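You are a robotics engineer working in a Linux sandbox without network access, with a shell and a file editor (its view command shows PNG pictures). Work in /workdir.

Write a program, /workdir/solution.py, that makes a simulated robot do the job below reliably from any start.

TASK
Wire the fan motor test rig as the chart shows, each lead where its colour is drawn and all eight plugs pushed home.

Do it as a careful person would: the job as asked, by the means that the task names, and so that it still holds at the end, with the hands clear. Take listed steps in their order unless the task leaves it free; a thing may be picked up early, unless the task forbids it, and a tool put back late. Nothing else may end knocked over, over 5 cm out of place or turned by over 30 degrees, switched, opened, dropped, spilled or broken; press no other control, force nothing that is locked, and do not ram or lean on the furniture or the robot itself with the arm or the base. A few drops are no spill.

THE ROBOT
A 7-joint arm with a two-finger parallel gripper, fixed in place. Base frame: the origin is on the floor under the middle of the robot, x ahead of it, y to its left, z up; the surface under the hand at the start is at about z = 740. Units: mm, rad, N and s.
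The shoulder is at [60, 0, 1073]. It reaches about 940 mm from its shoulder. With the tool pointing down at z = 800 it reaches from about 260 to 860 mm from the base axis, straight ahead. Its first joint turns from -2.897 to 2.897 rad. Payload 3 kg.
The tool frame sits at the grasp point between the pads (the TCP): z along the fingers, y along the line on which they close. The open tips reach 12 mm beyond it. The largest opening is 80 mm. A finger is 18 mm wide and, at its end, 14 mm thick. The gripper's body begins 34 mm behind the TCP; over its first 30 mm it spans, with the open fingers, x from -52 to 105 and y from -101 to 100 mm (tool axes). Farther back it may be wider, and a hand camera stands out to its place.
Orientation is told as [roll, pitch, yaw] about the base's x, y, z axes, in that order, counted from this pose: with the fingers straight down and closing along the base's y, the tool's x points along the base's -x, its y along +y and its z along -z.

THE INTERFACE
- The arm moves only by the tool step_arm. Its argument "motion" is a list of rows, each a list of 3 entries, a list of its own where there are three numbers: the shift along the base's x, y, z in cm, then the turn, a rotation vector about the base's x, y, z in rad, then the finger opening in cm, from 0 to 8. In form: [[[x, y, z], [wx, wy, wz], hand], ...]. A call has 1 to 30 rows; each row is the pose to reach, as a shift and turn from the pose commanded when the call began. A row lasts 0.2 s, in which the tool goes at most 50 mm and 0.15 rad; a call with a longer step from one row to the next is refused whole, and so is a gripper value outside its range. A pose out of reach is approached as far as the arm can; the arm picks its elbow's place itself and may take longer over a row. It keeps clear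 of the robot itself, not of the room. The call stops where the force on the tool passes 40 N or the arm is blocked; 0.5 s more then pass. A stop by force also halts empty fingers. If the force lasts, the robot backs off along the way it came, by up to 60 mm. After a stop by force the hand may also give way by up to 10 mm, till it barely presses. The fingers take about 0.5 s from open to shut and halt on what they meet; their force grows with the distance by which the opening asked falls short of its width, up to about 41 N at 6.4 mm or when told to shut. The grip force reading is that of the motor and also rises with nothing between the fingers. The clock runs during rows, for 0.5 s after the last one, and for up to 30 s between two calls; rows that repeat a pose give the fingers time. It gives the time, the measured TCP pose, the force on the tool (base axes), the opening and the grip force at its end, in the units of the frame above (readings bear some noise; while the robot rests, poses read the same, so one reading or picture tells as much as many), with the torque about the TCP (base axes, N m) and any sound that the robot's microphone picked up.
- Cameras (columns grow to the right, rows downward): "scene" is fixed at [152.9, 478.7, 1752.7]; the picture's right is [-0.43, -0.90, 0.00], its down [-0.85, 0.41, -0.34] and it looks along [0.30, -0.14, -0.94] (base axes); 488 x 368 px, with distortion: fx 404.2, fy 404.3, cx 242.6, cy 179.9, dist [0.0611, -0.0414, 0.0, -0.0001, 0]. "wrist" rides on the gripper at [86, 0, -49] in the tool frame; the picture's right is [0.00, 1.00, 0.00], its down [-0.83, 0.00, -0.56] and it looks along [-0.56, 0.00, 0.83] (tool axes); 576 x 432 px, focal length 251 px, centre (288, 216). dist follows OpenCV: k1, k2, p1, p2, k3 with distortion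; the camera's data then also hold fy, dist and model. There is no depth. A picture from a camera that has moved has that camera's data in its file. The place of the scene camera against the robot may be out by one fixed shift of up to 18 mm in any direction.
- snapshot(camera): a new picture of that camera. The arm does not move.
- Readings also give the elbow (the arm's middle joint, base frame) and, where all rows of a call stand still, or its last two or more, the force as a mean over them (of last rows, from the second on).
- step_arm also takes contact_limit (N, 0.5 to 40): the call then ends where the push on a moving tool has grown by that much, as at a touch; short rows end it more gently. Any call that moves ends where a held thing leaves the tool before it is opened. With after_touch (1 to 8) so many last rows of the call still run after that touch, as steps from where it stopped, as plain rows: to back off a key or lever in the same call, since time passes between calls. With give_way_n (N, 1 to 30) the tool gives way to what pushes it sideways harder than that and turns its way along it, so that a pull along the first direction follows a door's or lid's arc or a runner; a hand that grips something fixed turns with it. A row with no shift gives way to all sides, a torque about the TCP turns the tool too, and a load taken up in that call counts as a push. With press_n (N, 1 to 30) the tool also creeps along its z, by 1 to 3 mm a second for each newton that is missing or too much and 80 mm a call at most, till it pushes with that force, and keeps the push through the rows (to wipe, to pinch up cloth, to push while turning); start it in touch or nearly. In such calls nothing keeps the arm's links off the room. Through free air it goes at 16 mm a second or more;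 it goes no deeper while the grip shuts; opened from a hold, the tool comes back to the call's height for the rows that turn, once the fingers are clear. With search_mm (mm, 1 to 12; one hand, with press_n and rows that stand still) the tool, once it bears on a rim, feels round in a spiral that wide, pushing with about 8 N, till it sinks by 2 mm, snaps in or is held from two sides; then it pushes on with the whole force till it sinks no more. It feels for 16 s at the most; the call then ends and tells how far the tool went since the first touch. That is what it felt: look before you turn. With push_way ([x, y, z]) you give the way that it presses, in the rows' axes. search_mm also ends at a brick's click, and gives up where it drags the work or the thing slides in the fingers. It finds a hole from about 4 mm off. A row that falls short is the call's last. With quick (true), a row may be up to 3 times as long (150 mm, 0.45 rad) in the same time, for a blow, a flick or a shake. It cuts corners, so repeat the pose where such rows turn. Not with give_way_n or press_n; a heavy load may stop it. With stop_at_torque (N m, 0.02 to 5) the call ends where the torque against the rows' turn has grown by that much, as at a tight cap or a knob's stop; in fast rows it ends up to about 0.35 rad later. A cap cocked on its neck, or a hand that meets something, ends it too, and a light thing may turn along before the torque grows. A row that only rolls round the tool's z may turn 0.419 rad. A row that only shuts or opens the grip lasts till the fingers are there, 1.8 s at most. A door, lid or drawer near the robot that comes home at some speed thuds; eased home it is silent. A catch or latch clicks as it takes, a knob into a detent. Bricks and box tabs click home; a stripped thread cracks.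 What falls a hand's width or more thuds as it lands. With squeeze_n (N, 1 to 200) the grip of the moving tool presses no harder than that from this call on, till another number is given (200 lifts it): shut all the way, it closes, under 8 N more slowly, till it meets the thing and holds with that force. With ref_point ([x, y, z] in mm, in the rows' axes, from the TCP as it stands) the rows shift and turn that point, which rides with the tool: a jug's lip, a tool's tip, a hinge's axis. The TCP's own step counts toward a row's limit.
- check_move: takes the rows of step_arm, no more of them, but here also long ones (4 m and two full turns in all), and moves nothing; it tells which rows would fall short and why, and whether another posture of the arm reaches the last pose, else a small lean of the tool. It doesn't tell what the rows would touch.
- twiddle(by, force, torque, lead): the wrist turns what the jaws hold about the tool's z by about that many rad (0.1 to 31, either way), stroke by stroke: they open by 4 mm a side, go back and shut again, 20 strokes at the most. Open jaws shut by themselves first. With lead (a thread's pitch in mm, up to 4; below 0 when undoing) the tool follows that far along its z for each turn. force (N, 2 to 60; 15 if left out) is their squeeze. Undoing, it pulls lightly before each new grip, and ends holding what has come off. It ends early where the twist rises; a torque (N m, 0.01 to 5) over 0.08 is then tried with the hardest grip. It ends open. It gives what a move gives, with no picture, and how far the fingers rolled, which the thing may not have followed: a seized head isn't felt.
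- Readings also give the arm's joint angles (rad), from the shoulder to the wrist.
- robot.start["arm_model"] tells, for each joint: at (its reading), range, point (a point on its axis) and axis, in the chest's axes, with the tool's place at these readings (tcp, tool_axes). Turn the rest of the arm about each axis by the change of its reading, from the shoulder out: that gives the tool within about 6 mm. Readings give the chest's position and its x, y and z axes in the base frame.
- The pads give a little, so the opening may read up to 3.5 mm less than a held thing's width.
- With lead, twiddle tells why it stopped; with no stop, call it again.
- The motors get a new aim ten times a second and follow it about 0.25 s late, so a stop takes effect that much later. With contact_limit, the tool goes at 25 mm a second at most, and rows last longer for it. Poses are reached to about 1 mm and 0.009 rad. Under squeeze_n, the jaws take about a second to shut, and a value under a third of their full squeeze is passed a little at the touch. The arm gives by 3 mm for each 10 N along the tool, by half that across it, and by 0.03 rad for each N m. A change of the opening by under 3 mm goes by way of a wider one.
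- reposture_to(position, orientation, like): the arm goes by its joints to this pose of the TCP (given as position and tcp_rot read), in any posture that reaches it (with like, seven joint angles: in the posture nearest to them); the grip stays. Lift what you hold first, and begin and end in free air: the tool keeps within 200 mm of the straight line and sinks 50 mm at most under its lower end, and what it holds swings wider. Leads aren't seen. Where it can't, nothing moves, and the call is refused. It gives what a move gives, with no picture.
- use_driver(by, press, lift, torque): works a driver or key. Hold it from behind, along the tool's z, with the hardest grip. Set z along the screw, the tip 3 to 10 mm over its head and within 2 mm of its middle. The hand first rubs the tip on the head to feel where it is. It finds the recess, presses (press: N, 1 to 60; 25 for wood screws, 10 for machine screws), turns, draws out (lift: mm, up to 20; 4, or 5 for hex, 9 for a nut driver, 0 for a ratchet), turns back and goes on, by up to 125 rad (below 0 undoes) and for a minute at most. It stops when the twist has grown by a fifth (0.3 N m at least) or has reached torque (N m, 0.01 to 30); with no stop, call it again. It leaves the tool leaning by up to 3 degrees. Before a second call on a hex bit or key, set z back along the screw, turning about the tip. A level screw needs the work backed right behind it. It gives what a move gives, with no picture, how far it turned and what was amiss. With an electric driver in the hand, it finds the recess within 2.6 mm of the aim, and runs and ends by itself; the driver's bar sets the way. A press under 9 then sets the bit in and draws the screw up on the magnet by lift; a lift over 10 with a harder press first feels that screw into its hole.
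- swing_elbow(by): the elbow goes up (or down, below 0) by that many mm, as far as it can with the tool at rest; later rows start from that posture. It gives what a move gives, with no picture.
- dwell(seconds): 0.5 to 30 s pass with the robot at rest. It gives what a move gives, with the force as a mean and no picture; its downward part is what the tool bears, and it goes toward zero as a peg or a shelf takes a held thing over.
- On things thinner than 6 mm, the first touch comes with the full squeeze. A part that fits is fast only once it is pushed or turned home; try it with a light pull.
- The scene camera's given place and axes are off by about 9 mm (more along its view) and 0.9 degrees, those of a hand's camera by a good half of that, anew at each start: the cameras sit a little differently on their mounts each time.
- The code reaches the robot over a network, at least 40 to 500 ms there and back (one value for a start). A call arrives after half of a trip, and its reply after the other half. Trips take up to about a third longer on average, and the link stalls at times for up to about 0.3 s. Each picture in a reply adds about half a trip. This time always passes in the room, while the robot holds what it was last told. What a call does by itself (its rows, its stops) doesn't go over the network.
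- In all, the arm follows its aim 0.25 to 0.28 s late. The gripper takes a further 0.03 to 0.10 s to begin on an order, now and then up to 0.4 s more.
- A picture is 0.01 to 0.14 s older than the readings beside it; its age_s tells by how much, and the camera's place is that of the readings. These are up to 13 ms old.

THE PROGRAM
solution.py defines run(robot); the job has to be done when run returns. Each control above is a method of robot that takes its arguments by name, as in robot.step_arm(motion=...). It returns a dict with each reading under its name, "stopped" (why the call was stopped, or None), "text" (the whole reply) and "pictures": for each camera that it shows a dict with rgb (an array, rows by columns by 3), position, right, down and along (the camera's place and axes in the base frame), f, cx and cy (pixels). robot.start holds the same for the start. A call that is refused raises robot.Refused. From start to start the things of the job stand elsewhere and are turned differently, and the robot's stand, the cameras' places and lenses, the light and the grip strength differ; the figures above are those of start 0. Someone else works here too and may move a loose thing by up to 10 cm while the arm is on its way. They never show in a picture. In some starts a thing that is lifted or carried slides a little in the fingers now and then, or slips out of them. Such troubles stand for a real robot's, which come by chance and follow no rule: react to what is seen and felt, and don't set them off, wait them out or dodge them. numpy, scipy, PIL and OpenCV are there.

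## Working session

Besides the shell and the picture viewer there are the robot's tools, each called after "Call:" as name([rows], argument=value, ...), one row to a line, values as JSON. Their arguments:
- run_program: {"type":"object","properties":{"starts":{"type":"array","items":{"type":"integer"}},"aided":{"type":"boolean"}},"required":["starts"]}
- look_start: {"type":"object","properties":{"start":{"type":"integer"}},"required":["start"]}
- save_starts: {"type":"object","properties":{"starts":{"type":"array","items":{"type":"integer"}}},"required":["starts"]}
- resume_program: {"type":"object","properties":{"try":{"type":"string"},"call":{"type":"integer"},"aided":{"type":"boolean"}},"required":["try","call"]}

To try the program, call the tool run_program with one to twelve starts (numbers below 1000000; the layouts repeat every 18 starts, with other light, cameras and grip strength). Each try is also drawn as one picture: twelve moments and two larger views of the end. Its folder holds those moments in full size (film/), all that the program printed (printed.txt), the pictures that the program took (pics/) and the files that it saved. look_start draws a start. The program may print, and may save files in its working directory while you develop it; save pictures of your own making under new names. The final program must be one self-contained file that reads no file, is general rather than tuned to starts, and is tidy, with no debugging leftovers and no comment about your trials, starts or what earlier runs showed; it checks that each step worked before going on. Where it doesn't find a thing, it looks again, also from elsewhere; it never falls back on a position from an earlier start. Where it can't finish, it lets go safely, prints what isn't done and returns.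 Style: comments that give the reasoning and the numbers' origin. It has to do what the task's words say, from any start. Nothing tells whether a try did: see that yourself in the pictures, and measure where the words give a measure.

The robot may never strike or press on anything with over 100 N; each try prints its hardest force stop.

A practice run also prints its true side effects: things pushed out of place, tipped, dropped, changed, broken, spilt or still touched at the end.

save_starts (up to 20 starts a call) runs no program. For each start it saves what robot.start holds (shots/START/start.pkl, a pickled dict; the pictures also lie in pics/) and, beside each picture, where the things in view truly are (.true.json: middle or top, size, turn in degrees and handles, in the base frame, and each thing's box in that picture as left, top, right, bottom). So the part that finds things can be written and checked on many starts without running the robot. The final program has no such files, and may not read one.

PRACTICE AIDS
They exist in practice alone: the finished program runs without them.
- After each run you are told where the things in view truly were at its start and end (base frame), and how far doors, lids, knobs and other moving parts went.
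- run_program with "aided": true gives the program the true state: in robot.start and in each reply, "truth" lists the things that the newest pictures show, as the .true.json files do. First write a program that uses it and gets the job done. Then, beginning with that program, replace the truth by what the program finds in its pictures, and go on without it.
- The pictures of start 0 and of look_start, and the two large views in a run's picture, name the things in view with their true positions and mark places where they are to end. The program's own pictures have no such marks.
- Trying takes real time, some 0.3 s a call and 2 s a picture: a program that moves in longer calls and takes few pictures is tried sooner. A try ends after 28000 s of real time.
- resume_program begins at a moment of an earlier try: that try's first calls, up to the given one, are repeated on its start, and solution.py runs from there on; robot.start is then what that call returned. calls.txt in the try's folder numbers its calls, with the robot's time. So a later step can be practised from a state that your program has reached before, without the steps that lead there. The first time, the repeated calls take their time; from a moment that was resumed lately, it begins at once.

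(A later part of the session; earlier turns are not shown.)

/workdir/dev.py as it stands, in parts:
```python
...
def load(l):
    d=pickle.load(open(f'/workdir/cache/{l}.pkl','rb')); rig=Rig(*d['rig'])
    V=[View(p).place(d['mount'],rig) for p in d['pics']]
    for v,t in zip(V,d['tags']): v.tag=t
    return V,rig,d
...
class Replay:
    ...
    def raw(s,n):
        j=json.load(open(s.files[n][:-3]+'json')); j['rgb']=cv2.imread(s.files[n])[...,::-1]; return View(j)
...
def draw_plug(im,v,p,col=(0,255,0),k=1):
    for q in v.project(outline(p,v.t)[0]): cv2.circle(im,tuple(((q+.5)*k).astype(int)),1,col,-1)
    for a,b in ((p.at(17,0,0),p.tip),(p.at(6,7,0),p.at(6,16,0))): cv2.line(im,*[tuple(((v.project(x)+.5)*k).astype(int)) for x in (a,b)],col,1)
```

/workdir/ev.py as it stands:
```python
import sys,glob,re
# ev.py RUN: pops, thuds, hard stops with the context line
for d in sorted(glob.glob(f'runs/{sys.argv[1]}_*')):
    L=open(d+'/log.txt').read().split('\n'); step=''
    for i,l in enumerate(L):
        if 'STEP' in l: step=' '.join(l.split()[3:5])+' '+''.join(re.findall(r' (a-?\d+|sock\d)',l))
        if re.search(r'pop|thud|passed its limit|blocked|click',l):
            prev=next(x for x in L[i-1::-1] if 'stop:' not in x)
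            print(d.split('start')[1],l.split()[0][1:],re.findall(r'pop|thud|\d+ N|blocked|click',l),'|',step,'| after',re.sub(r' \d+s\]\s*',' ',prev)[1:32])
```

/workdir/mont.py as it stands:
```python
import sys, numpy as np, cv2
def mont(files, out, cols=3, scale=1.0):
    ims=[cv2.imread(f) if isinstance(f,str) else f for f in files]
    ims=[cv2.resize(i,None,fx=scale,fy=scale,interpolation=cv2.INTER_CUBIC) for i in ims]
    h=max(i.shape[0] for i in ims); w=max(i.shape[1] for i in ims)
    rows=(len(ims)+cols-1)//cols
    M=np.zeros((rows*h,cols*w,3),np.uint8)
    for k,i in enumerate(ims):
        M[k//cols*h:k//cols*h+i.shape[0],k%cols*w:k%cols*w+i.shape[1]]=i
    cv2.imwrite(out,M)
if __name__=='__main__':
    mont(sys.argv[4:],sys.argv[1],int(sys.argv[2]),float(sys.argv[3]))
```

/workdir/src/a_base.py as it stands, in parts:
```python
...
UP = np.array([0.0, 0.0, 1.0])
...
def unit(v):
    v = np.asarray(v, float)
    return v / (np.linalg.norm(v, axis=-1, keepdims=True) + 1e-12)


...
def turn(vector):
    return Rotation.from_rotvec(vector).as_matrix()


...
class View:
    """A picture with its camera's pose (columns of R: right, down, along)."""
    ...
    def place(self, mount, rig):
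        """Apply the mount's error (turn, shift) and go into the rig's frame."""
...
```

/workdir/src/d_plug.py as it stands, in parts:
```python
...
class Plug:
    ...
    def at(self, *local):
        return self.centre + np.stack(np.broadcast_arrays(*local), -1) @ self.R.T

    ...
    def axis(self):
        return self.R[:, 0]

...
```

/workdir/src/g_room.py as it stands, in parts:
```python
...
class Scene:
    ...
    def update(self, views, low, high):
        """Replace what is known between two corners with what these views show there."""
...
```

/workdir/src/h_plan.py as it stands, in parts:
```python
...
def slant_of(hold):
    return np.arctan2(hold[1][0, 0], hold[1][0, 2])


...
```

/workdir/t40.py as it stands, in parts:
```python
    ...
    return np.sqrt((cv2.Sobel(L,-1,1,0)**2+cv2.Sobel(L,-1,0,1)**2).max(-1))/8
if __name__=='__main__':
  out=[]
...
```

View /workdir/v/a.png

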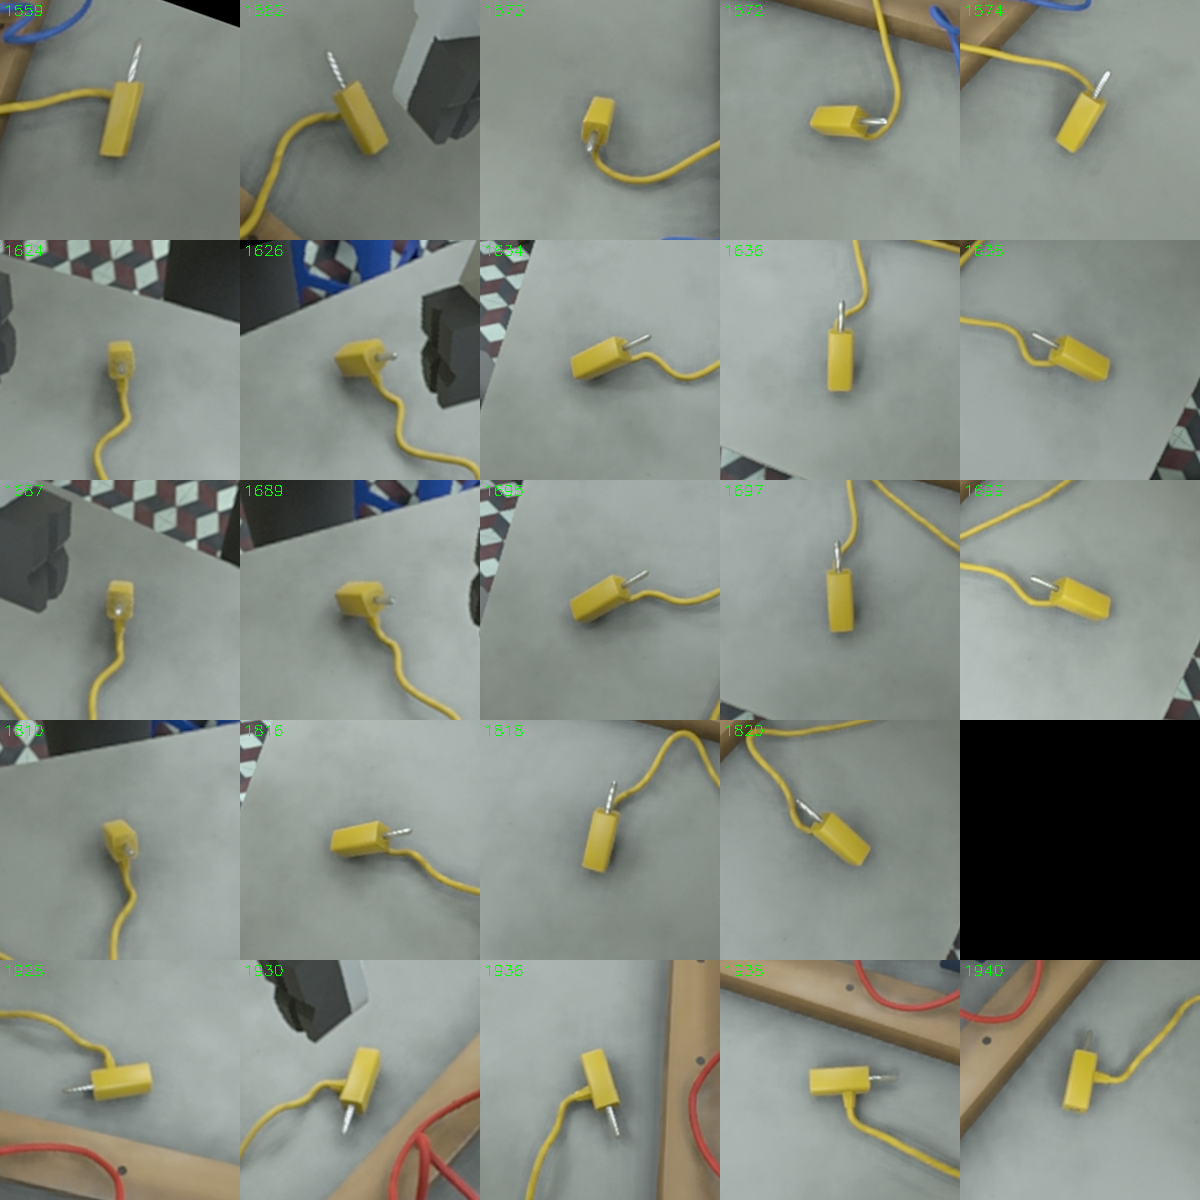

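```bash
cd /workdir && cat src/d_plug.py && ls t*.py | tr '\n' ' ' && cat t19.py | head -40
```

```text
# A plug, measured in close pictures: a square body with the pin at one end. Its frame
# has the origin in the body's middle, x towards the pin and y towards the side
# where the cable leaves.
HALF = np.array([17.0, 7.0, 7.0])
EDGE_RADIUS = 1.5
PIN_LENGTH, PIN_RADIUS = 18.0, 2.0
SLEEVE_X, SLEEVE_LENGTH = 6.0, 9.0         # the cable's stiff sleeve


class Plug:
    def __init__(self, colour, centre, R, quality=1.0):
        self.colour, self.centre, self.R = colour, np.asarray(centre, float), R
        self.quality = quality             # the share of its outline that the pictures bear out
        self.sure = 0.0                    # how clearly they tell the pin's end from the tail
        self.proud = False                 # whether a finger found it in a socket, but not home

    def at(self, *local):
        return self.centre + np.stack(np.broadcast_arrays(*local), -1) @ self.R.T

    @property
    def known(self):
        return self.quality > 0.45

    @property
    def axis(self):
        return self.R[:, 0]

    @property
    def stands(self):
        """Whether it stands on its pin."""
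        return self.axis[2] < -0.9

    @property
    def tip(self):
        return self.at(HALF[0] + PIN_LENGTH, 0, 0)

    @property
    def outlet(self):
        """Where the cable leaves, and which way."""
        return self.at(SLEEVE_X, HALF[1], 0), self.R[:, 1]

    def in_hole(self):
        """Whether the pin is in a socket or in a hole of the rail."""
        off = MARKS - self.tip
        return self.stands and ((np.hypot(off[:, 0], off[:, 1]) < 5) & (off[:, 2] > 5)).any()

    def sunk(self):
        """How deep the body or the pin would be in a fixed thing, were this pose right."""
        spine = self.at(np.linspace(-12, 12, 4), 0, 0)
        body = (ground(spine) - spine[:, 2]).max() + 5
        pin = self.at(HALF[0] + 0.7 * PIN_LENGTH, 0, 0)
        return max(body, 0 if self.in_hole() else ground(pin) - pin[2])

    def holds(self, points, rim):
        return (np.abs((points - self.centre) @ self.R) < HALF + rim).all(-1)


def sample(image, pixels, border=0):
    """Values of an image at pixels (any shape, then column and row)."""
    flat = pixels.reshape(-1, pixels.shape[-2], 2).astype("f4")
    out = cv2.remap(image, flat, None, cv2.INTER_LINEAR, borderValue=(border,) * 4)
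    return out.reshape(pixels.shape[:-1] + image.shape[2:])


def body_edges():
    """Points on the twelve edges of the body, with the normals of the two faces at each."""
    rows, eye, core = [], np.eye(3), HALF - EDGE_RADIUS
    for along, count in enumerate((8, 3, 3)):
        i, j = (along + 1) % 3, (along + 2) % 3
        for a, b in ((1, 1), (1, -1), (-1, 1), (-1, -1)):
            rows += [(core * (a * eye[i] + b * eye[j] + s * eye[along]), a * eye[i], b * eye[j])
                     for s in (np.arange(count) + 0.5) / count * 2 - 1]
    return np.array(rows).transpose(1, 0, 2)


EDGES = body_edges()
CORNERS = np.array(list(product((-1, 1), repeat=3))) * (HALF - EDGE_RADIUS)


def outline(plug, eye):
    """Points on the body's outline as seen from the eye, and their outward directions."""
    points, one, two = plug.at(*EDGES[0].T), EDGES[1] @ plug.R.T, EDGES[2] @ plug.R.T
    rays = points - eye
    rim = (rays * one).sum(1) * (rays * two).sum(1) < 0
    out = unit(np.cross(np.cross(one, two), rays))
    out *= np.sign((out * (one + two)).sum(1))[:, None]
    return (points + EDGE_RADIUS * out)[rim], out[rim]


def in_sight(view, points):
    pixels = view.project(points)
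    inside = ((pixels > 4) & (pixels < np.array(view.size) - 5)).all(-1) & (view.depth(points) > 20)
    cols, rows = np.where(inside[..., None], pixels, 0).astype(int).T
    return inside & ~view.hand[rows, cols].T & (view.floor[rows, cols].T < points[..., 2] + 1)


def find_steps(view, tint, points, out, reach):
    """Along each outward line, where the tint falls off (mm), and how plainly (0..1)."""
    along = np.arange(-reach - 1.5, reach + 1.6, 0.25)
    line = sample(tint, view.project(points[:, None] + along[:, None] * out[:, None]))
    fall = -ndimage.gaussian_filter1d(line, 2.0, axis=1, order=1)
    drop = line[:, :-12] - line[:, 12:]
    best = np.argmax(fall[:, 6:-6] * np.maximum(drop, 0) * np.exp(-0.5 * (along[6:-6] / reach) ** 2), 1) + 6
    k = np.arange(len(points))
    a, b, c = fall[k, best - 1], fall[k, best], fall[k, best + 1]
    shift = np.clip(0.5 * (a - c) / np.minimum(a - 2 * b + c, -1e-6), -1, 1)
    return along[best] + 0.25 * shift, ramp(drop[k, best - 6], 0.1, 0.4)


def fit_plug(plug, views, belief=np.zeros((6, 6))):
    """Move the plug until its outline lies on the colour's edges in all views.

    belief is the inverse covariance of the first pose (shift, then 10 times the turn)."""
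    tints = [np.ascontiguousarray(view.tint[..., COLOURS.index(plug.colour)]) for view in views]
    first = plug
    for reach in (5.0, 4.0, 4.0, 3.0, 3.0, 2.0, 2.0, 2.0):
        rows = []
        for view, tint in zip(views, tints):
            points, out = outline(plug, view.t)
            seen = in_sight(view, points)
            if seen.sum() > 3:
                points, out = points[seen], out[seen]
                miss, plain = find_steps(view, tint, points, out, reach)
                # Blur makes the tint spread by about a third of a pixel.
                pixel = view.depth(plug.centre) / view.K[0, 0]
                rows.append(np.column_stack([out, np.cross(points - plug.centre, out) / 10, miss - 0.3 * pixel,
                                             plain, np.full(len(out), 1 / (0.5 + pixel))]))
        if len(rows) < (1 if belief.any() else 2):
            return Plug(plug.colour, plug.centre, plug.R, 0.0)
        rows = np.concatenate(rows)
        J, (miss, plain, sharp) = rows[:, :6], rows[:, 6:].T
        back, step = np.r_[first.centre - plug.centre, 10 * turn_of(first.R @ plug.R.T)], np.zeros(6)
        # No corner can be below the table.
        corners = plug.at(*CORNERS.T)
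        lift, depth = np.c_[np.tile(UP, (8, 1)), np.cross(corners - plug.centre, UP) / 10], EDGE_RADIUS - corners[:, 2]
        for _ in range(3):
            weight = 4 * plain * sharp ** 2 / (1 + ((miss - J @ step) / (0.3 * reach)) ** 2)
            push = 15.0 * (depth > lift @ step)
            step = np.linalg.solve(J.T * weight @ J + lift.T * push @ lift + belief + 0.3 * np.eye(6),
                                   J.T @ (weight * miss) + lift.T @ (push * depth) + belief @ back)
        plug = Plug(plug.colour, plug.centre + step[:3], turn(step[3:] / 10) @ plug.R)
    plug.quality = np.average(plain * np.exp(-0.5 * ((miss - J @ step) * sharp / 0.6) ** 2), weights=sharp)
    return plug


def votes_for(views, colour, points):
    """The mean vote at each point, over the views that see it."""
    seen = np.array([in_sight(view, points) for view in views])
    votes = np.array([sample(view.votes, view.project(points))[..., COLOURS.index(colour)] for view in views])
    return (votes * seen).sum(0) / np.maximum(seen.sum(0), 1)


def pin_shows(plug, views):
    """How much brighter or darker than the ground beside it the pin's place looks."""
    contrast = []
    spine = plug.at(HALF[0] + np.arange(5.0, PIN_LENGTH - 1), 0, 0)
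    for view in views:
        across = np.cross(plug.axis, unit(plug.centre - view.t))
        if in_sight(view, spine).all() and np.linalg.norm(across) > 0.6:
            grid = spine[:, None] + np.array([-4.5, -1.2, 0, 1.2, 4.5])[:, None] * unit(across)
            light = np.log(sample(view.rgb, view.project(grid)).mean(-1) + 8.0)
            beyond = light[:, 1:4] - np.clip(light[:, 1:4], *np.sort(light[:, [0, 4]], 1).T[..., None])
            tinted = sample(view.tint, view.project(spine))[:, :3].max(1) > 0.3
            contrast.append(np.median(np.abs(beyond).max(1) * ~tinted))
    return np.mean(contrast) if contrast else 0.0


def orient(plug, views):
    """Tell the pin's end and the cable's side, which the bare body doesn't show."""
    scores = []
    for flip in (0, np.pi):
        R = plug.R @ turn([0, flip, 0])
        trial = Plug(plug.colour, plug.centre, R)
        # A pin that is seen speaks for this end; one in the air or in the table, against.
        pin = 3 * min(pin_shows(trial, views), 0.3) - 1.5 * ramp(R[2, 0], 0.4, 0.8) - 2 * (trial.sunk() > 2)
        for quarter in range(4):
            trial = Plug(plug.colour, plug.centre, R @ turn([quarter * np.pi / 2, 0, 0]), plug.quality)
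            # The sleeve is there, and the same place nearer the tail is bare.
            sleeve, bare = votes_for(views, plug.colour, trial.at(
                np.array([[SLEEVE_X], [-SLEEVE_X]]), HALF[1] + np.arange(4.0, SLEEVE_LENGTH + 4), 0)).mean(1)
            scores.append((sleeve - 0.5 * bare + pin, flip, trial))
    score, flip, best = max(scores, key=lambda s: s[0])
    best.sure = score - max(s[0] for s in scores if s[1] != flip)
    return best


def settled(plug):
    """A plug that is within the fit's error of resting on the ground lies flat on it."""
    floor = ground(plug.centre)
    if plug.centre[2] - floor < HALF[2] + 1.3 and abs(plug.axis[2]) < 0.25:
        side = plug.R[:, 1 + np.argmax(np.abs(plug.R[2, 1:]))]
        side = side * np.sign(side[2])
        plug.R = turn(unit(np.cross(side, UP)) * np.arccos(min(side[2], 1))) @ plug.R
        plug.centre[2] = floor + HALF[2]
    return plug


def spread_directions(count):
    """Directions spread evenly over the upper half of a sphere."""
    z, angle = (np.arange(count) + 0.5) / count, np.arange(count) * np.pi * (3 - np.sqrt(5))
    return np.column_stack([np.sqrt(1 - z * z) * np.cos(angle), np.sqrt(1 - z * z) * np.sin(angle), z])


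def frame_along(axis):
    side = unit(np.cross(UP if abs(axis[2]) < 0.9 else [1, 0, 0], axis))
    return np.column_stack([axis, side, np.cross(axis, side)])


def find_plugs(colour, points, views):
    """Plugs among the carved points of one colour, the best first."""
    if len(points) < 100:
        return []
    low = points.min(0) - 16 * CELL
    cells = np.round((points - low) / CELL).astype(int)
    grid = np.zeros(cells.max(0) + 17, "f4")
    grid[tuple(cells.T)] = 1
    grid = ndimage.uniform_filter(grid, 5)          # about the cube that fits into a body
    thick = grid[tuple(cells.T)]
    frames = [frame_along(axis) for axis in spread_directions(120)]
    spines = np.array([R[:, 0] for R in frames])[:, None] * np.linspace(-13, 13, 7)[:, None]
    seeds = points[(thick > 0.5) & (cells % 2 == 0).all(1)]
    if not len(seeds):
        return []
    filled = grid[tuple(np.round((seeds[:, None, None] + spines - low) / CELL).astype(int).T)].mean(0).T
    # The carved hull is too full above a plug, so of two equal places the lower wins.
    filled -= 0.002 * seeds[:, 2:]
    plugs = []
    for _ in range(10):
        seed, way = np.unravel_index(np.argmax(filled), filled.shape)
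        if filled[seed, way] < 0.4:
            break
        close = sorted(views, key=lambda view: np.linalg.norm(view.t - seeds[seed]))
        close = [view for view in close if in_sight(view, seeds[[seed]])[0]][:7]
        starts = [Plug(colour, seeds[seed], frames[way] @ turn([roll, 0, 0])) for roll in (0, np.pi / 4)]
        if seeds[seed, 2] < 2 * HALF[2] + 2 and frames[way][2, 0] < 0.7:
            starts.append(Plug(colour, [*seeds[seed, :2], HALF[2]], frame_along(unit(frames[way][:, 0] * [1, 1, 0]))))
        plug = max((fit_plug(start, close) for start in starts), key=lambda p: p.quality)
        plugs.append((plug, close))
        alike = np.abs(spines[:, -1] @ frames[way][:, 0]) > 13 * np.cos(0.6)
        filled[np.ix_(np.linalg.norm(seeds - seeds[seed], axis=1) < 9, alike)] = 0
        if plug.quality > 0.5:
            filled[plug.holds(seeds, 4.0)] = 0
    kept = []
    for plug, close in sorted(plugs, key=lambda p: -p[0].quality):
        spine = plug.at(np.linspace(-13, 13, 7), 0, 0)
        if plug.quality > 0.2 and not any(other.holds(spine, 2.0).any() for other in kept):
            plug = orient(plug, close)
            solid = votes_for(close, colour, plug.at(np.linspace(-13, 13, 7)[None], 0, 0)).mean()
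            if plug.sunk() < 2 and solid > 0.3:
                kept.append(settled(plug))
    return kept[:2]
t10.py t11.py t12.py t13.py t14.py t15.py t16.py t17.py t18.py t19.py t2.py t20.py t21.py t22.py t23.py t24.py t25.py t26.py t27.py t28.py t29.py t3.py t30.py t31.py t32.py t33.py t34.py t35.py t36.py t37.py t38.py t4.py t40.py t41.py t42.py t5.py t6.py t7.py t8.py t9.py t_cal.py t_rig.py t_view.py from dev import *
import random
ims=[]
for d in sorted(glob.glob(f'/workdir/runs/{sys.argv[1]}_*')):
    R=Replay(d); last=-9
    for x in R.L:
        if x[0]=='held':
            n,c,hold,w=x[1:]
            if n-last<5: last=n; continue
            last=n
            v=R.raw(n).place(R.mount,R.rig); Rp=v.tool_R@hold[1].T; p=Plug(c,v.tool_p-Rp@hold[0],Rp)
            im=cv2.resize(v.rgb[...,::-1],None,fx=2,fy=2,interpolation=cv2.INTER_CUBIC); draw_plug(im,v,p,k=2)
            im=im[250:750,436:716].copy(); cv2.putText(im,'%s %d a%d'%(d.split('start')[1],n,round(np.degrees(np.arccos(hold[1][0,2])))),(3,18),0,.6,(255,0,255),2); ims.append(im)
print(len(ims)); random.seed(int(sys.argv[2])); random.shuffle(ims)
mont(ims[:18],'v/a.png',6,.9)
```

```bash
cd /workdir && cat > t43.py <<'E'
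from dev import *
D=[]
for d in sorted(glob.glob('/workdir/runs/02[36]_start*')+glob.glob('/workdir/runs/018_start*')):
    try: R=Replay(d)
    except Exception as e: continue
    first=None
    for x in R.L:
        if x[0]=='held' and len(x)>5 and x[5]:
            n,c,hold,w,T=x[1:]
            if n not in R.files or not 11.5<w<20: continue
            v=R.raw(n).place(R.mount,R.rig); Rp=v.tool_R@hold[1].T; p=Plug(c,v.tool_p-Rp@hold[0],Rp)
            O=[o for o in T if o['name'].startswith(c) and 'plug' in o['name']]
            if not O: continue
            cen=lambda o:(np.array(o['centre'])-[*R.rig.t[:2],740])@R.rig.R
            o=min(O,key=lambda o:np.linalg.norm(cen(o)-p.at(9,4.5,0)))
            if not D: print(o)
            D.append(dict(run=d.split('/')[-1].replace('start',''),n=n,colour=c,hold=hold,w=w,view=v,truth=o,centre=cen(o),yaw=R.rig.pose[3],pre=p.axis[2]<-0.98 and p.centre[2]>100))
print(len(D),sum(d['pre'] for d in D))
for d in D: d['view']=vars(d['view'])
pickle.dump(D,open('cache/held.pkl','wb'))
E
python t43.py; sed -n 1,110p src/c_sight.py
```

```text
{'name': 'red plug', 'centre': [227.0, 591.0, 772.0], 'size': [14.0, 23.0, 52.0], 'yaw': 14.0, 'tilt': 90, 'foot_top_z': [765.0, 779.0]}
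524 220
# What stands fixed on the table, as boxes (x, y and z ranges) in the rig's frame.
TABLE_X, TABLE_Y = (-290.0, 330.0), (-468.0, 468.0)
SOLIDS = {"table": (TABLE_X, TABLE_Y, (-30.0, 0.0)),
          "rail": (RAIL_X, RAIL_Y, (0.0, RAIL_TOP)),
          **{name: (BOX_X, ys, (0.0, BOX_TOP)) for name, ys in BOX_Y.items()},
          "rotor": ((39.0, 99.0), (-106.0, -46.0), (BOX_TOP, 95.0))}
SURFACE = {name: i for i, name in enumerate(SOLIDS)}
COLOURS = ("red", "yellow", "blue", "black")
CELL = 2.0                                 # the grid for carving: half a cable's thickness


def ground(points):
    """The height of the fixed things under each point."""
    x, y = points[..., 0], points[..., 1]
    return np.max([top * ((x > x0) & (x < x1) & (y > y0) & (y < y1))
                   for (x0, x1), (y0, y1), (_, top) in SOLIDS.values()], 0)


def cast(view):
    """For each pixel, the fixed surface that it shows (-1: none) and the point on it."""
    cols, rows = np.meshgrid(np.arange(view.size[0]), np.arange(view.size[1]))
    rays = view.rays(np.dstack([cols, rows])).astype("f4").transpose(2, 0, 1).copy()
    step = 1 / np.where(np.abs(rays) < 1e-6, np.float32(1e-6), rays)
    nearest, surface = np.full(cols.shape, 1e4, "f4"), np.full(cols.shape, -1, "i1")
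    for index, box in enumerate(SOLIDS.values()):
        a, b = ((np.array(box)[:, k] - view.t).astype("f4")[:, None, None] * step for k in (0, 1))
        enter, leave = np.minimum(a, b).max(0), np.maximum(a, b).min(0)
        hit = (enter < leave) & (enter > 0) & (enter < nearest)
        nearest[hit], surface[hit] = enter[hit], index
    return surface, view.t.astype("f4")[:, None, None] + nearest * rays


def hand_mask(view, opening, rim=2.0):
    """Pixels that the fingers and the gripper's body cover, with a rim in mm."""
    # Sections through a finger (z, inner y, outer y), from its outline in pictures.
    sections = ((12 + rim, 0, 14), (-9, 0, 14), (-28, 10, 25), (-45, 10, 27))
    blocks = [[(x, side * (opening / 2 + y), z) for z, inner, outer in pair
               for y in (inner - rim, outer + rim) for x in (-9 - rim, 9 + rim)]
              for pair in zip(sections, sections[1:]) for side in (-1, 1)]
    blocks.append([(x, y, z) for x in (-35, 25) for y in (-101, 101) for z in (-34, -44)])
    mask = np.zeros(view.size[::-1], np.uint8)
    for block in blocks:
        pixels = view.project(np.array(block) @ view.tool_R.T + view.tool_p)
        cv2.fillConvexPoly(mask, cv2.convexHull(np.round(pixels).astype(np.int32)), 1)
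    return mask > 0


def edge_strength(view):
    light = np.log(cv2.GaussianBlur(view.rgb.astype("f4"), (0, 0), 1.3) + 15)
    return np.hypot(cv2.Sobel(light, -1, 1, 0), cv2.Sobel(light, -1, 0, 1)).max(-1) / 8


def plain_faces(views):
    """The pixels of the wide open fingertips that show no edge in these views, one view aside."""
    view = views[0]
    tips = np.zeros(view.size[::-1], "u1")
    for side in (-1, 1):
        corners = np.array(list(product((-8, 8), (40 * side, 54 * side), (-12, 11)))) @ view.tool_R.T + view.tool_p
        cv2.fillConvexPoly(tips, cv2.convexHull(view.project(corners).astype("i4")), 1)
    return (tips > 0) & ~grown(np.sort([edge_strength(view) for view in views], 0)[-2] > 0.02, 3)


def caught_side(view, plain):
    """The side (along the tool's y) of the finger that a cable hangs on, or 0.

    Its outline crosses the plain faces with hundreds of pixels; shadows make a few dozen."""
    columns = np.nonzero(plain & (edge_strength(view) > 0.04))[1]
    return np.sign(np.median(columns) - view.K[0, 2]) if len(columns) > 60 else 0


def shade(x, y):
    """How much darker (in log units) the table is near the rail, the boxes and the wall."""
    total = 0.3 * np.exp(-np.abs(y - TABLE_Y[0]) / 15)
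    for name in ("rail", *BOX_Y):
        (x0, x1), (y0, y1), _ = SOLIDS[name]
        away = np.hypot(x - np.clip(x, x0, x1), y - np.clip(y, y0, y1))
        total = total + (0.6 * np.exp(-away / 13) if name == "rail" else 0.85 * np.exp(-away / 28))
    return total


def balanced(view, grey):
    """Log colours against the grey pixels: (redness, yellowness, brightness)."""
    light = np.log(cv2.GaussianBlur(view.rgb.astype("f4"), (0, 0), 0.6) + 4)
    r, g, b = (light - np.median(light[grey], 0)).transpose(2, 0, 1)
    return r - g, g - b, (r + g + b) / 3


def grown(pixels, size=5):
    return cv2.dilate(pixels.astype("u1"), np.ones((size, size), "u1")) > 0


def dark_lines(view):
    """How much darker (in log units) each pixel is than both sides of a cable-wide line through it."""
    light = np.log(view.rgb.astype("f4").mean(-1) + 6)
    best = np.zeros_like(light)
    # A cable is 3 to 8 pixels wide, from the heights at which pictures are taken.
    for side, angle in product((3.5, 5.8), np.arange(8) * np.pi / 8):
        y, x = np.mgrid[-12:13, -12:13]
        cos, sin = np.cos(angle), np.sin(angle)
        line = np.exp(-0.5 * (((x * cos + y * sin) / 0.8) ** 2 + ((y * cos - x * sin) / 0.22) ** 2) / side ** 2)
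        middle = cv2.filter2D(light, -1, (line / line.sum()).astype("f4"))
        beside = [cv2.warpAffine(middle, np.array([[1, 0, -k * sin], [0, 1, k * cos]]), view.size,
                                 borderMode=cv2.BORDER_REPLICATE) for k in (side, -side)]
        # The camera's sharpening draws a dark rim round whatever is bright.
        best = np.maximum(best, np.minimum(*beside) - middle - 0.12 * np.abs(beside[0] - beside[1]))
    return best


def black_votes(view, surface, x, y, bright, chroma):
    """Votes for the black lead: on bright faces it is what is darker, elsewhere a thin dark line."""
```

```bash
cd /workdir && cat > t44.py <<'E'
from dev import *
D=pickle.load(open('cache/held.pkl','rb'))
for d in D:
    v=View.__new__(View); v.__dict__.update(d['view']); d['view']=v
    Rp=v.tool_R@d['hold'][1].T; d['nom']=Plug(d['colour'],v.tool_p-Rp@d['hold'][0],Rp)
    # truth: turn about tool y through the pad contact to match tilt; sign by centre
    y=v.tool_R[:,1]; nom=d['nom']; grip=nom.at(d['hold'][0][0],0,0); best=[]
    for th in np.radians(np.arange(-40,40.1,.5)):
        Q=turn(th*y); p=Plug(d['colour'],grip+Q@(nom.centre-grip),Q@nom.R)
        dt=np.degrees(np.arccos(np.clip(-p.axis[2],-1,1)))-d['truth']['tilt']
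        best.append((dt**2+ (np.linalg.norm(p.at(9,4.5,0)-d['centre'])/3)**2+(np.degrees(th)/25)**2,th,p))
    _,d['th'],p=min(best,key=lambda b:b[0]); p.centre=p.centre+d['centre']-p.at(9,4.5,0); d['true']=p
    d['along']=unit(np.cross(y,UP)); d['slant']=round(np.degrees(slant_of(d['hold'])))
    d['err']=(p.tip-nom.tip)@d['along']
P=[d for d in D if d['pre']]
if __name__=='__main__':
    for name,S in (('pos',[d for d in P if d['slant']>20]),('mid',[d for d in P if -35<d['slant']<=20]),('neg',[d for d in P if d['slant']<=-35])):
        print(name,len(S),np.round(np.sort([d['err'] for d in S])).astype(int))
    bad=sorted(P,key=lambda d:-abs(d['err']))[:14]+P[::55]; ims=[]
    for d in bad:
        v=d['view']; im=cv2.resize(v.rgb[...,::-1],None,fx=2,fy=2,interpolation=cv2.INTER_CUBIC); draw_plug(im,v,d['nom'],(255,0,255),k=2); draw_plug(im,v,d['true'],k=2)
        im=im[290:710,466:686].copy(); cv2.putText(im,'%s a%d e%d t%d'%(d['run'],d['slant'],d['err'],np.degrees(d['th'])),(3,18),0,.5,(255,255,0),2); ims.append(im)
    mont(ims,'v/a.png',6,1)
E
python t44.py
```

```text
pos 45 [-13  -6  -5  -5  -4  -4  -4  -4  -4  -3  -3  -3  -3  -3  -2  -2  -2  -1  -1  -1  -1  -1   0   0   1   1   1   2   2   3   3   3   3   3   4   4   4   5   7   8   8  10  10  11  19]
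mid 54 [-5 -3 -3 -2 -2 -2 -2 -2 -2 -2 -2 -2 -1 -1 -1 -1 -1 -1 -1 -1 -1  0  0  1  1  1  1  1  1  2  2  2  2  2  2  2  3  3  3  3  3  3  3  4  4  4  4  4  4  4  5  5  5  7]
neg 121 [-13 -12 -11  -8  -8  -8  -7  -7  -6  -6  -6  -6  -5  -5  -5  -5  -5  -5  -5  -5  -4  -4  -4  -4  -4  -4  -3  -3  -3  -3  -3  -3  -3  -3  -3  -3  -3  -3  -3  -3  -3  -3  -3  -3  -3  -3  -3  -3  -3
  -3  -3  -2  -2  -2  -2  -2  -2  -2  -2  -2  -2  -2  -2  -2  -1  -1  -1  -1  -1  -1  -1  -1  -1  -1  -1  -1   0   0   0   0   0   0   0   1   1   1   1   1   1   1   1   1   1   1   1   1   1   1
   1   1   2   2   2   2   2   2   2   3   3   3   3   3   4   4   5   5   5   5   6   7   9]
```

View /workdir/v/a.png

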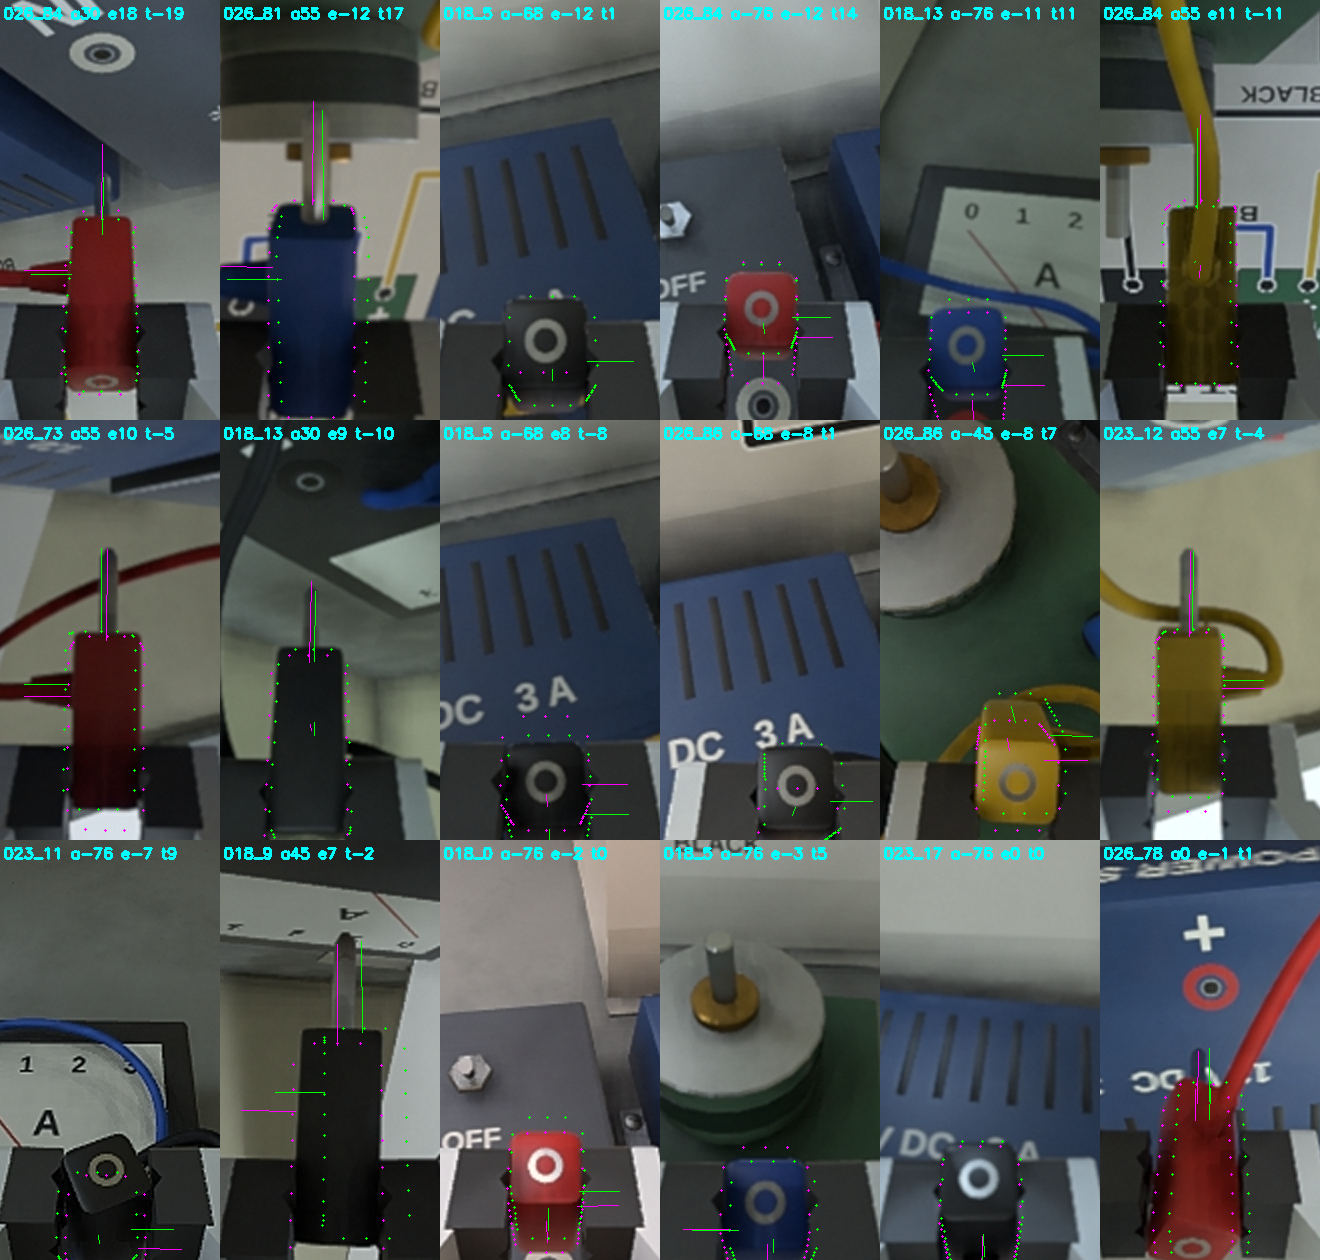

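```bash
cd /workdir && show(){ awk -v a=$2 -v b=$3 '{n=substr($1,2)+0; if(n>=a&&n<=b)print}' runs/026_start$1/log.txt | cut -c1-260 | grep -v "rough"; echo; }; show 86 936 950; show 86 1033 1050; show 80 216 245; show 77 383 400; show 73 45 66; python ev.py 026 | cut -c1-200 | head -40
```

```text
[936 1952s] STEP connect red c3.1 at[-204   51    7] h7 t35 a55 q0.67 s1.6 sock2 err[-0.5  2.1 -0. ] dt0
[941 1960s]    stop: CONTACT  F [0.1, 0.5, 1.3] w 27.6
[945 1972s]   take False w 79.5 off [  0.5  -2.  117.1]
[945 1972s]   -> False q [ 0.6  0.6  0.3  1.6 -0.2  1.5  0. ]

[1033 2130s] STEP connect yellow c4.8 at[-45   0  30] h174 t12 a-45 q0.60 s1.4 sock4 err[-0.8  1.8  0.5] dt6
[1039 2143s]    stop: CONTACT  F [0.8, -0.6, 0.6] w 27.9
[1044 2154s]   take False w 79.5 off [ 1.8  1.7 92.6]
[1044 2154s]   -> False q [ 0.5  0.7  0.3  1.7  0.   0.7 -3.2]

[216 450s] STEP connect red c3.5 at[-149  183    7] h142 t13 a-76 q0.70 s1.8 sock2 err[-0.9  0.3 -0. ] dt0
[224 469s]   take True w 13.2 off [ 0.5 -2.2 -1.7]
[227 472s]   held True w 13.2 [-1  0 -2] dt0 > [0 0 1] dt0 
[232 493s]    short [-32.2 102.5 131.7] wanted [ -5.4 102.5 128.1] [-0.3  0.7  0.9  2.3  2.9  0.8 -0.4]
[233 494s]   carry_to FAILED 1
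[233 494s]   insert False
[239 512s]    stop: CONTACT  F [0.5, -0.6, -0.2] w 13.2
[243 524s]   laid True [-192.   67.] h89
[243 524s]   -> False q [-0.5  0.2  1.1  2.5 -0.4  0.5 -1.4]
[244 525s]   unwind [-191.8   67.1  135. ] [-0.5  0.2  1.1  2.5 -0.4  0.5 -1.4]

[383 920s] STEP connect yellow c3.5 at[-19 313   7] h-31 t30 a-60 q0.64 s1.2 sock4 err[-1.2 -0.4 -0. ] dt0
[389 933s]    stop: CONTACT  F [-0.8, 0.4, 2.6] w 28.3
[390 935s]    stop: stopped in row 1: the force on the tool passed its limit at 40 N (the   F [-0.1, -0.2, 0.6] w 8.0
[391 938s]   take True w 0.1 off [1.6 1.1 3.1]
[397 951s]   -> False q [ 1.9  0.9 -0.8  1.7  0.1  0.5  1.1]

[45 111s] STEP connect yellow c-1.0 at[-85  44  40] h0 t1 a0 q0.65 s2.8 sock0 err[-1.8  0.4  1. ] dt1
[52 129s]   take True w 13.7 off [-0.1 -0.2  0. ]
[55 133s]   held True w 12.7 [-16   0   1] dt-6 > [-16   0   1] dt-6 
[58 151s]   seat h0 c0.0
[60 152s]   held True w 12.7 [-17   1   1] dt-8 > [-17   1   1] dt-8 
[61 152s]    stop: CONTACT  F [-0.4, 0.2, 1.5] w 12.7
[62 157s]   insert False
[66 173s]    stop: CONTACT  F [0.4, 0.7, 0.0] w 12.7

73 380 ['pop'] | connect black a0sock7 | after 379 take True w 18.5 off [-0.  
77 390 ['40 N'] | connect yellow a-60sock4 | after 383 STEP connect yellow c3.5 at
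77 551 ['pop'] | connect blue a0sock6 | after 550 take True w 13.5 off [-1.1 
77 786 ['pop'] | connect blue a30sock6 | after 785 take True w 13.7 off [-2.  
77 864 ['pop'] | connect blue a-30sock6 | after 863 take True w 13.5 off [-0.3 
77 942 ['pop'] | connect blue a-30sock6 | after 941 take True w 17.6 off [-0.3 
77 1020 ['pop'] | connect blue a0sock6 | after 1019 take True w 13.5 off [-0. 
77 1254 ['pop'] | connect blue a-30sock6 | after 1253 take True w 13.4 off [-0.6
78 833 ['thud'] | connect red a55sock1 | after 830 held True w 13.1 [-12   6  
80 823 ['40 N'] | connect black a-76sock7 | after 820 short [   1.2 -248.8   98.5
80 897 ['pop'] | fetch red  | after 895 -> False q [ 1.6  0.3 -0.6 
80 1261 ['pop'] | pull_out yellow a15 | after 1260 take True w 13.3 off [0.2 
81 1053 ['pop'] | pull_out blue a0 | after 1052 take True w 13.4 off [-0.1
81 1187 ['pop'] | pull_out blue a15 | after 1186 take True w 13.5 off [0.6 
86 369 ['pop'] | connect red a-15sock1 | after 368 take True w 13.5 off [-0.8 
86 1257 ['pop'] | connect black a0sock3 | after 1256 take True w 13.6 off [-1. 
```

```bash
cd /workdir && grep -h -i "force stop\|hardest" runs/026_start*/printed.txt; head -5 runs/026_start84/calls.txt | cut -c1-200; grep -n -i "passed\|stop" runs/026_start84/calls.txt | grep -v "changed by" | cut -c1-260 | head; awk '{n=substr($1,2)+0; if(n>=812&&n<=826)print}' runs/026_start80/log.txt | cut -c1-220
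```

```text
1 3.8 s step_arm
2 4.0 s snapshot
3 6.9 s step_arm
4 7.2 s snapshot
5 9.4 s step_arm
[812 1809s]   torque [-1.1  1.1  0.2] None
[816 1816s]   TWIST True left 0
[816 1816s]   TWIST False left 0
[820 1824s]    short [   1.2 -248.8   98.5] wanted [   0.  -249.    89.3] [ 0.6  1.  -0.5  1.2  0.5  1.  -0.8]
[823 1827s]    stop: stopped in row 1: the force on the tool passed its limit at 40 N (the   F [0.6, -0.3, 0.6] w 0.1
[823 1828s]   HOME 7 True 0.2 F15 light 0.3 true [60.0]
[823 1828s]   insert True
[823 1828s]   -> True q [ 0.6  1.  -0.5  1.3  0.5  1.  -0.8]
```

```bash
cd /workdir && for s in 73 77 78 80 81 84 86 87; do tail -1 runs/026_start$s/log.txt | cut -c1-250; tail -1 runs/026_start$s/printed.txt | grep -o "calls.*"; done; free -g; df -h /workdir | tail -1
```

```text
[1082 2661s] {'step_arm': [687, 2783.6789634227753], 'snapshot': [359, 494.4048852920532], 'check_move': [33, 25.735310316085815], 'reposture_to': [3, 8.89698839187622]} 306.977399889
calls 1082 sim 2660 real 3696
[1397 3318s] {'step_arm': [967, 3941.3704776763916], 'snapshot': [391, 535.7469916343689], 'check_move': [37, 27.190433502197266], 'reposture_to': [2, 10.746624231338501]} 312.256902095
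calls 1397 sim 3318 real 4892
[1100 2235s] {'step_arm': [697, 2637.218048810959], 'snapshot': [366, 415.2615330219269], 'check_move': [33, 13.083954095840454], 'reposture_to': [4, 12.351811170578003]} 304.209005471
calls 1100 sim 2235 real 3452
[2066 4470s] {'step_arm': [1303, 5373.3323533535], 'snapshot': [694, 819.1680965423584], 'check_move': [56, 27.040863752365112], 'reposture_to': [13, 37.14367651939392]} 607.201226986
calls 2066 sim 4469 real 6922
[1412 3122s] {'step_arm': [890, 3994.128182411194], 'snapshot': [478, 566.2515776157379], 'check_move': [39, 20.71381711959839], 'reposture_to': [5, 10.875470638275146]} 418.999841769
calls 1412 sim 3122 real 5092
[1697 3801s] {'step_arm': [1080, 5524.056954860687], 'snapshot': [562, 652.2306745052338], 'check_move': [48, 22.10963010787964], 'reposture_to': [7, 24.455892086029053]} 537.724994178
calls 1697 sim 3800 real 6811
[1269 2640s] {'step_arm': [831, 3326.5046515464783], 'snapshot': [400, 444.80839586257935], 'check_move': [36, 16.889697790145874], 'reposture_to': [2, 6.721139907836914]} 349.415344737
calls 1269 sim 2640 real 4208
[1048 2408s] {'step_arm': [663, 2503.22238945961], 'snapshot': [353, 458.7934947013855], 'check_move': [30, 21.43265700340271], 'reposture_to': [2, 8.012804508209229]} 291.980280246
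calls 1048 sim 2407 real 3371
               total        used        free      shared  buff/cache   available
Mem:               3           0           2           0           0           3
Swap:              0           0           0
/dev/vda        252G  8.7G   73G  11% /
```

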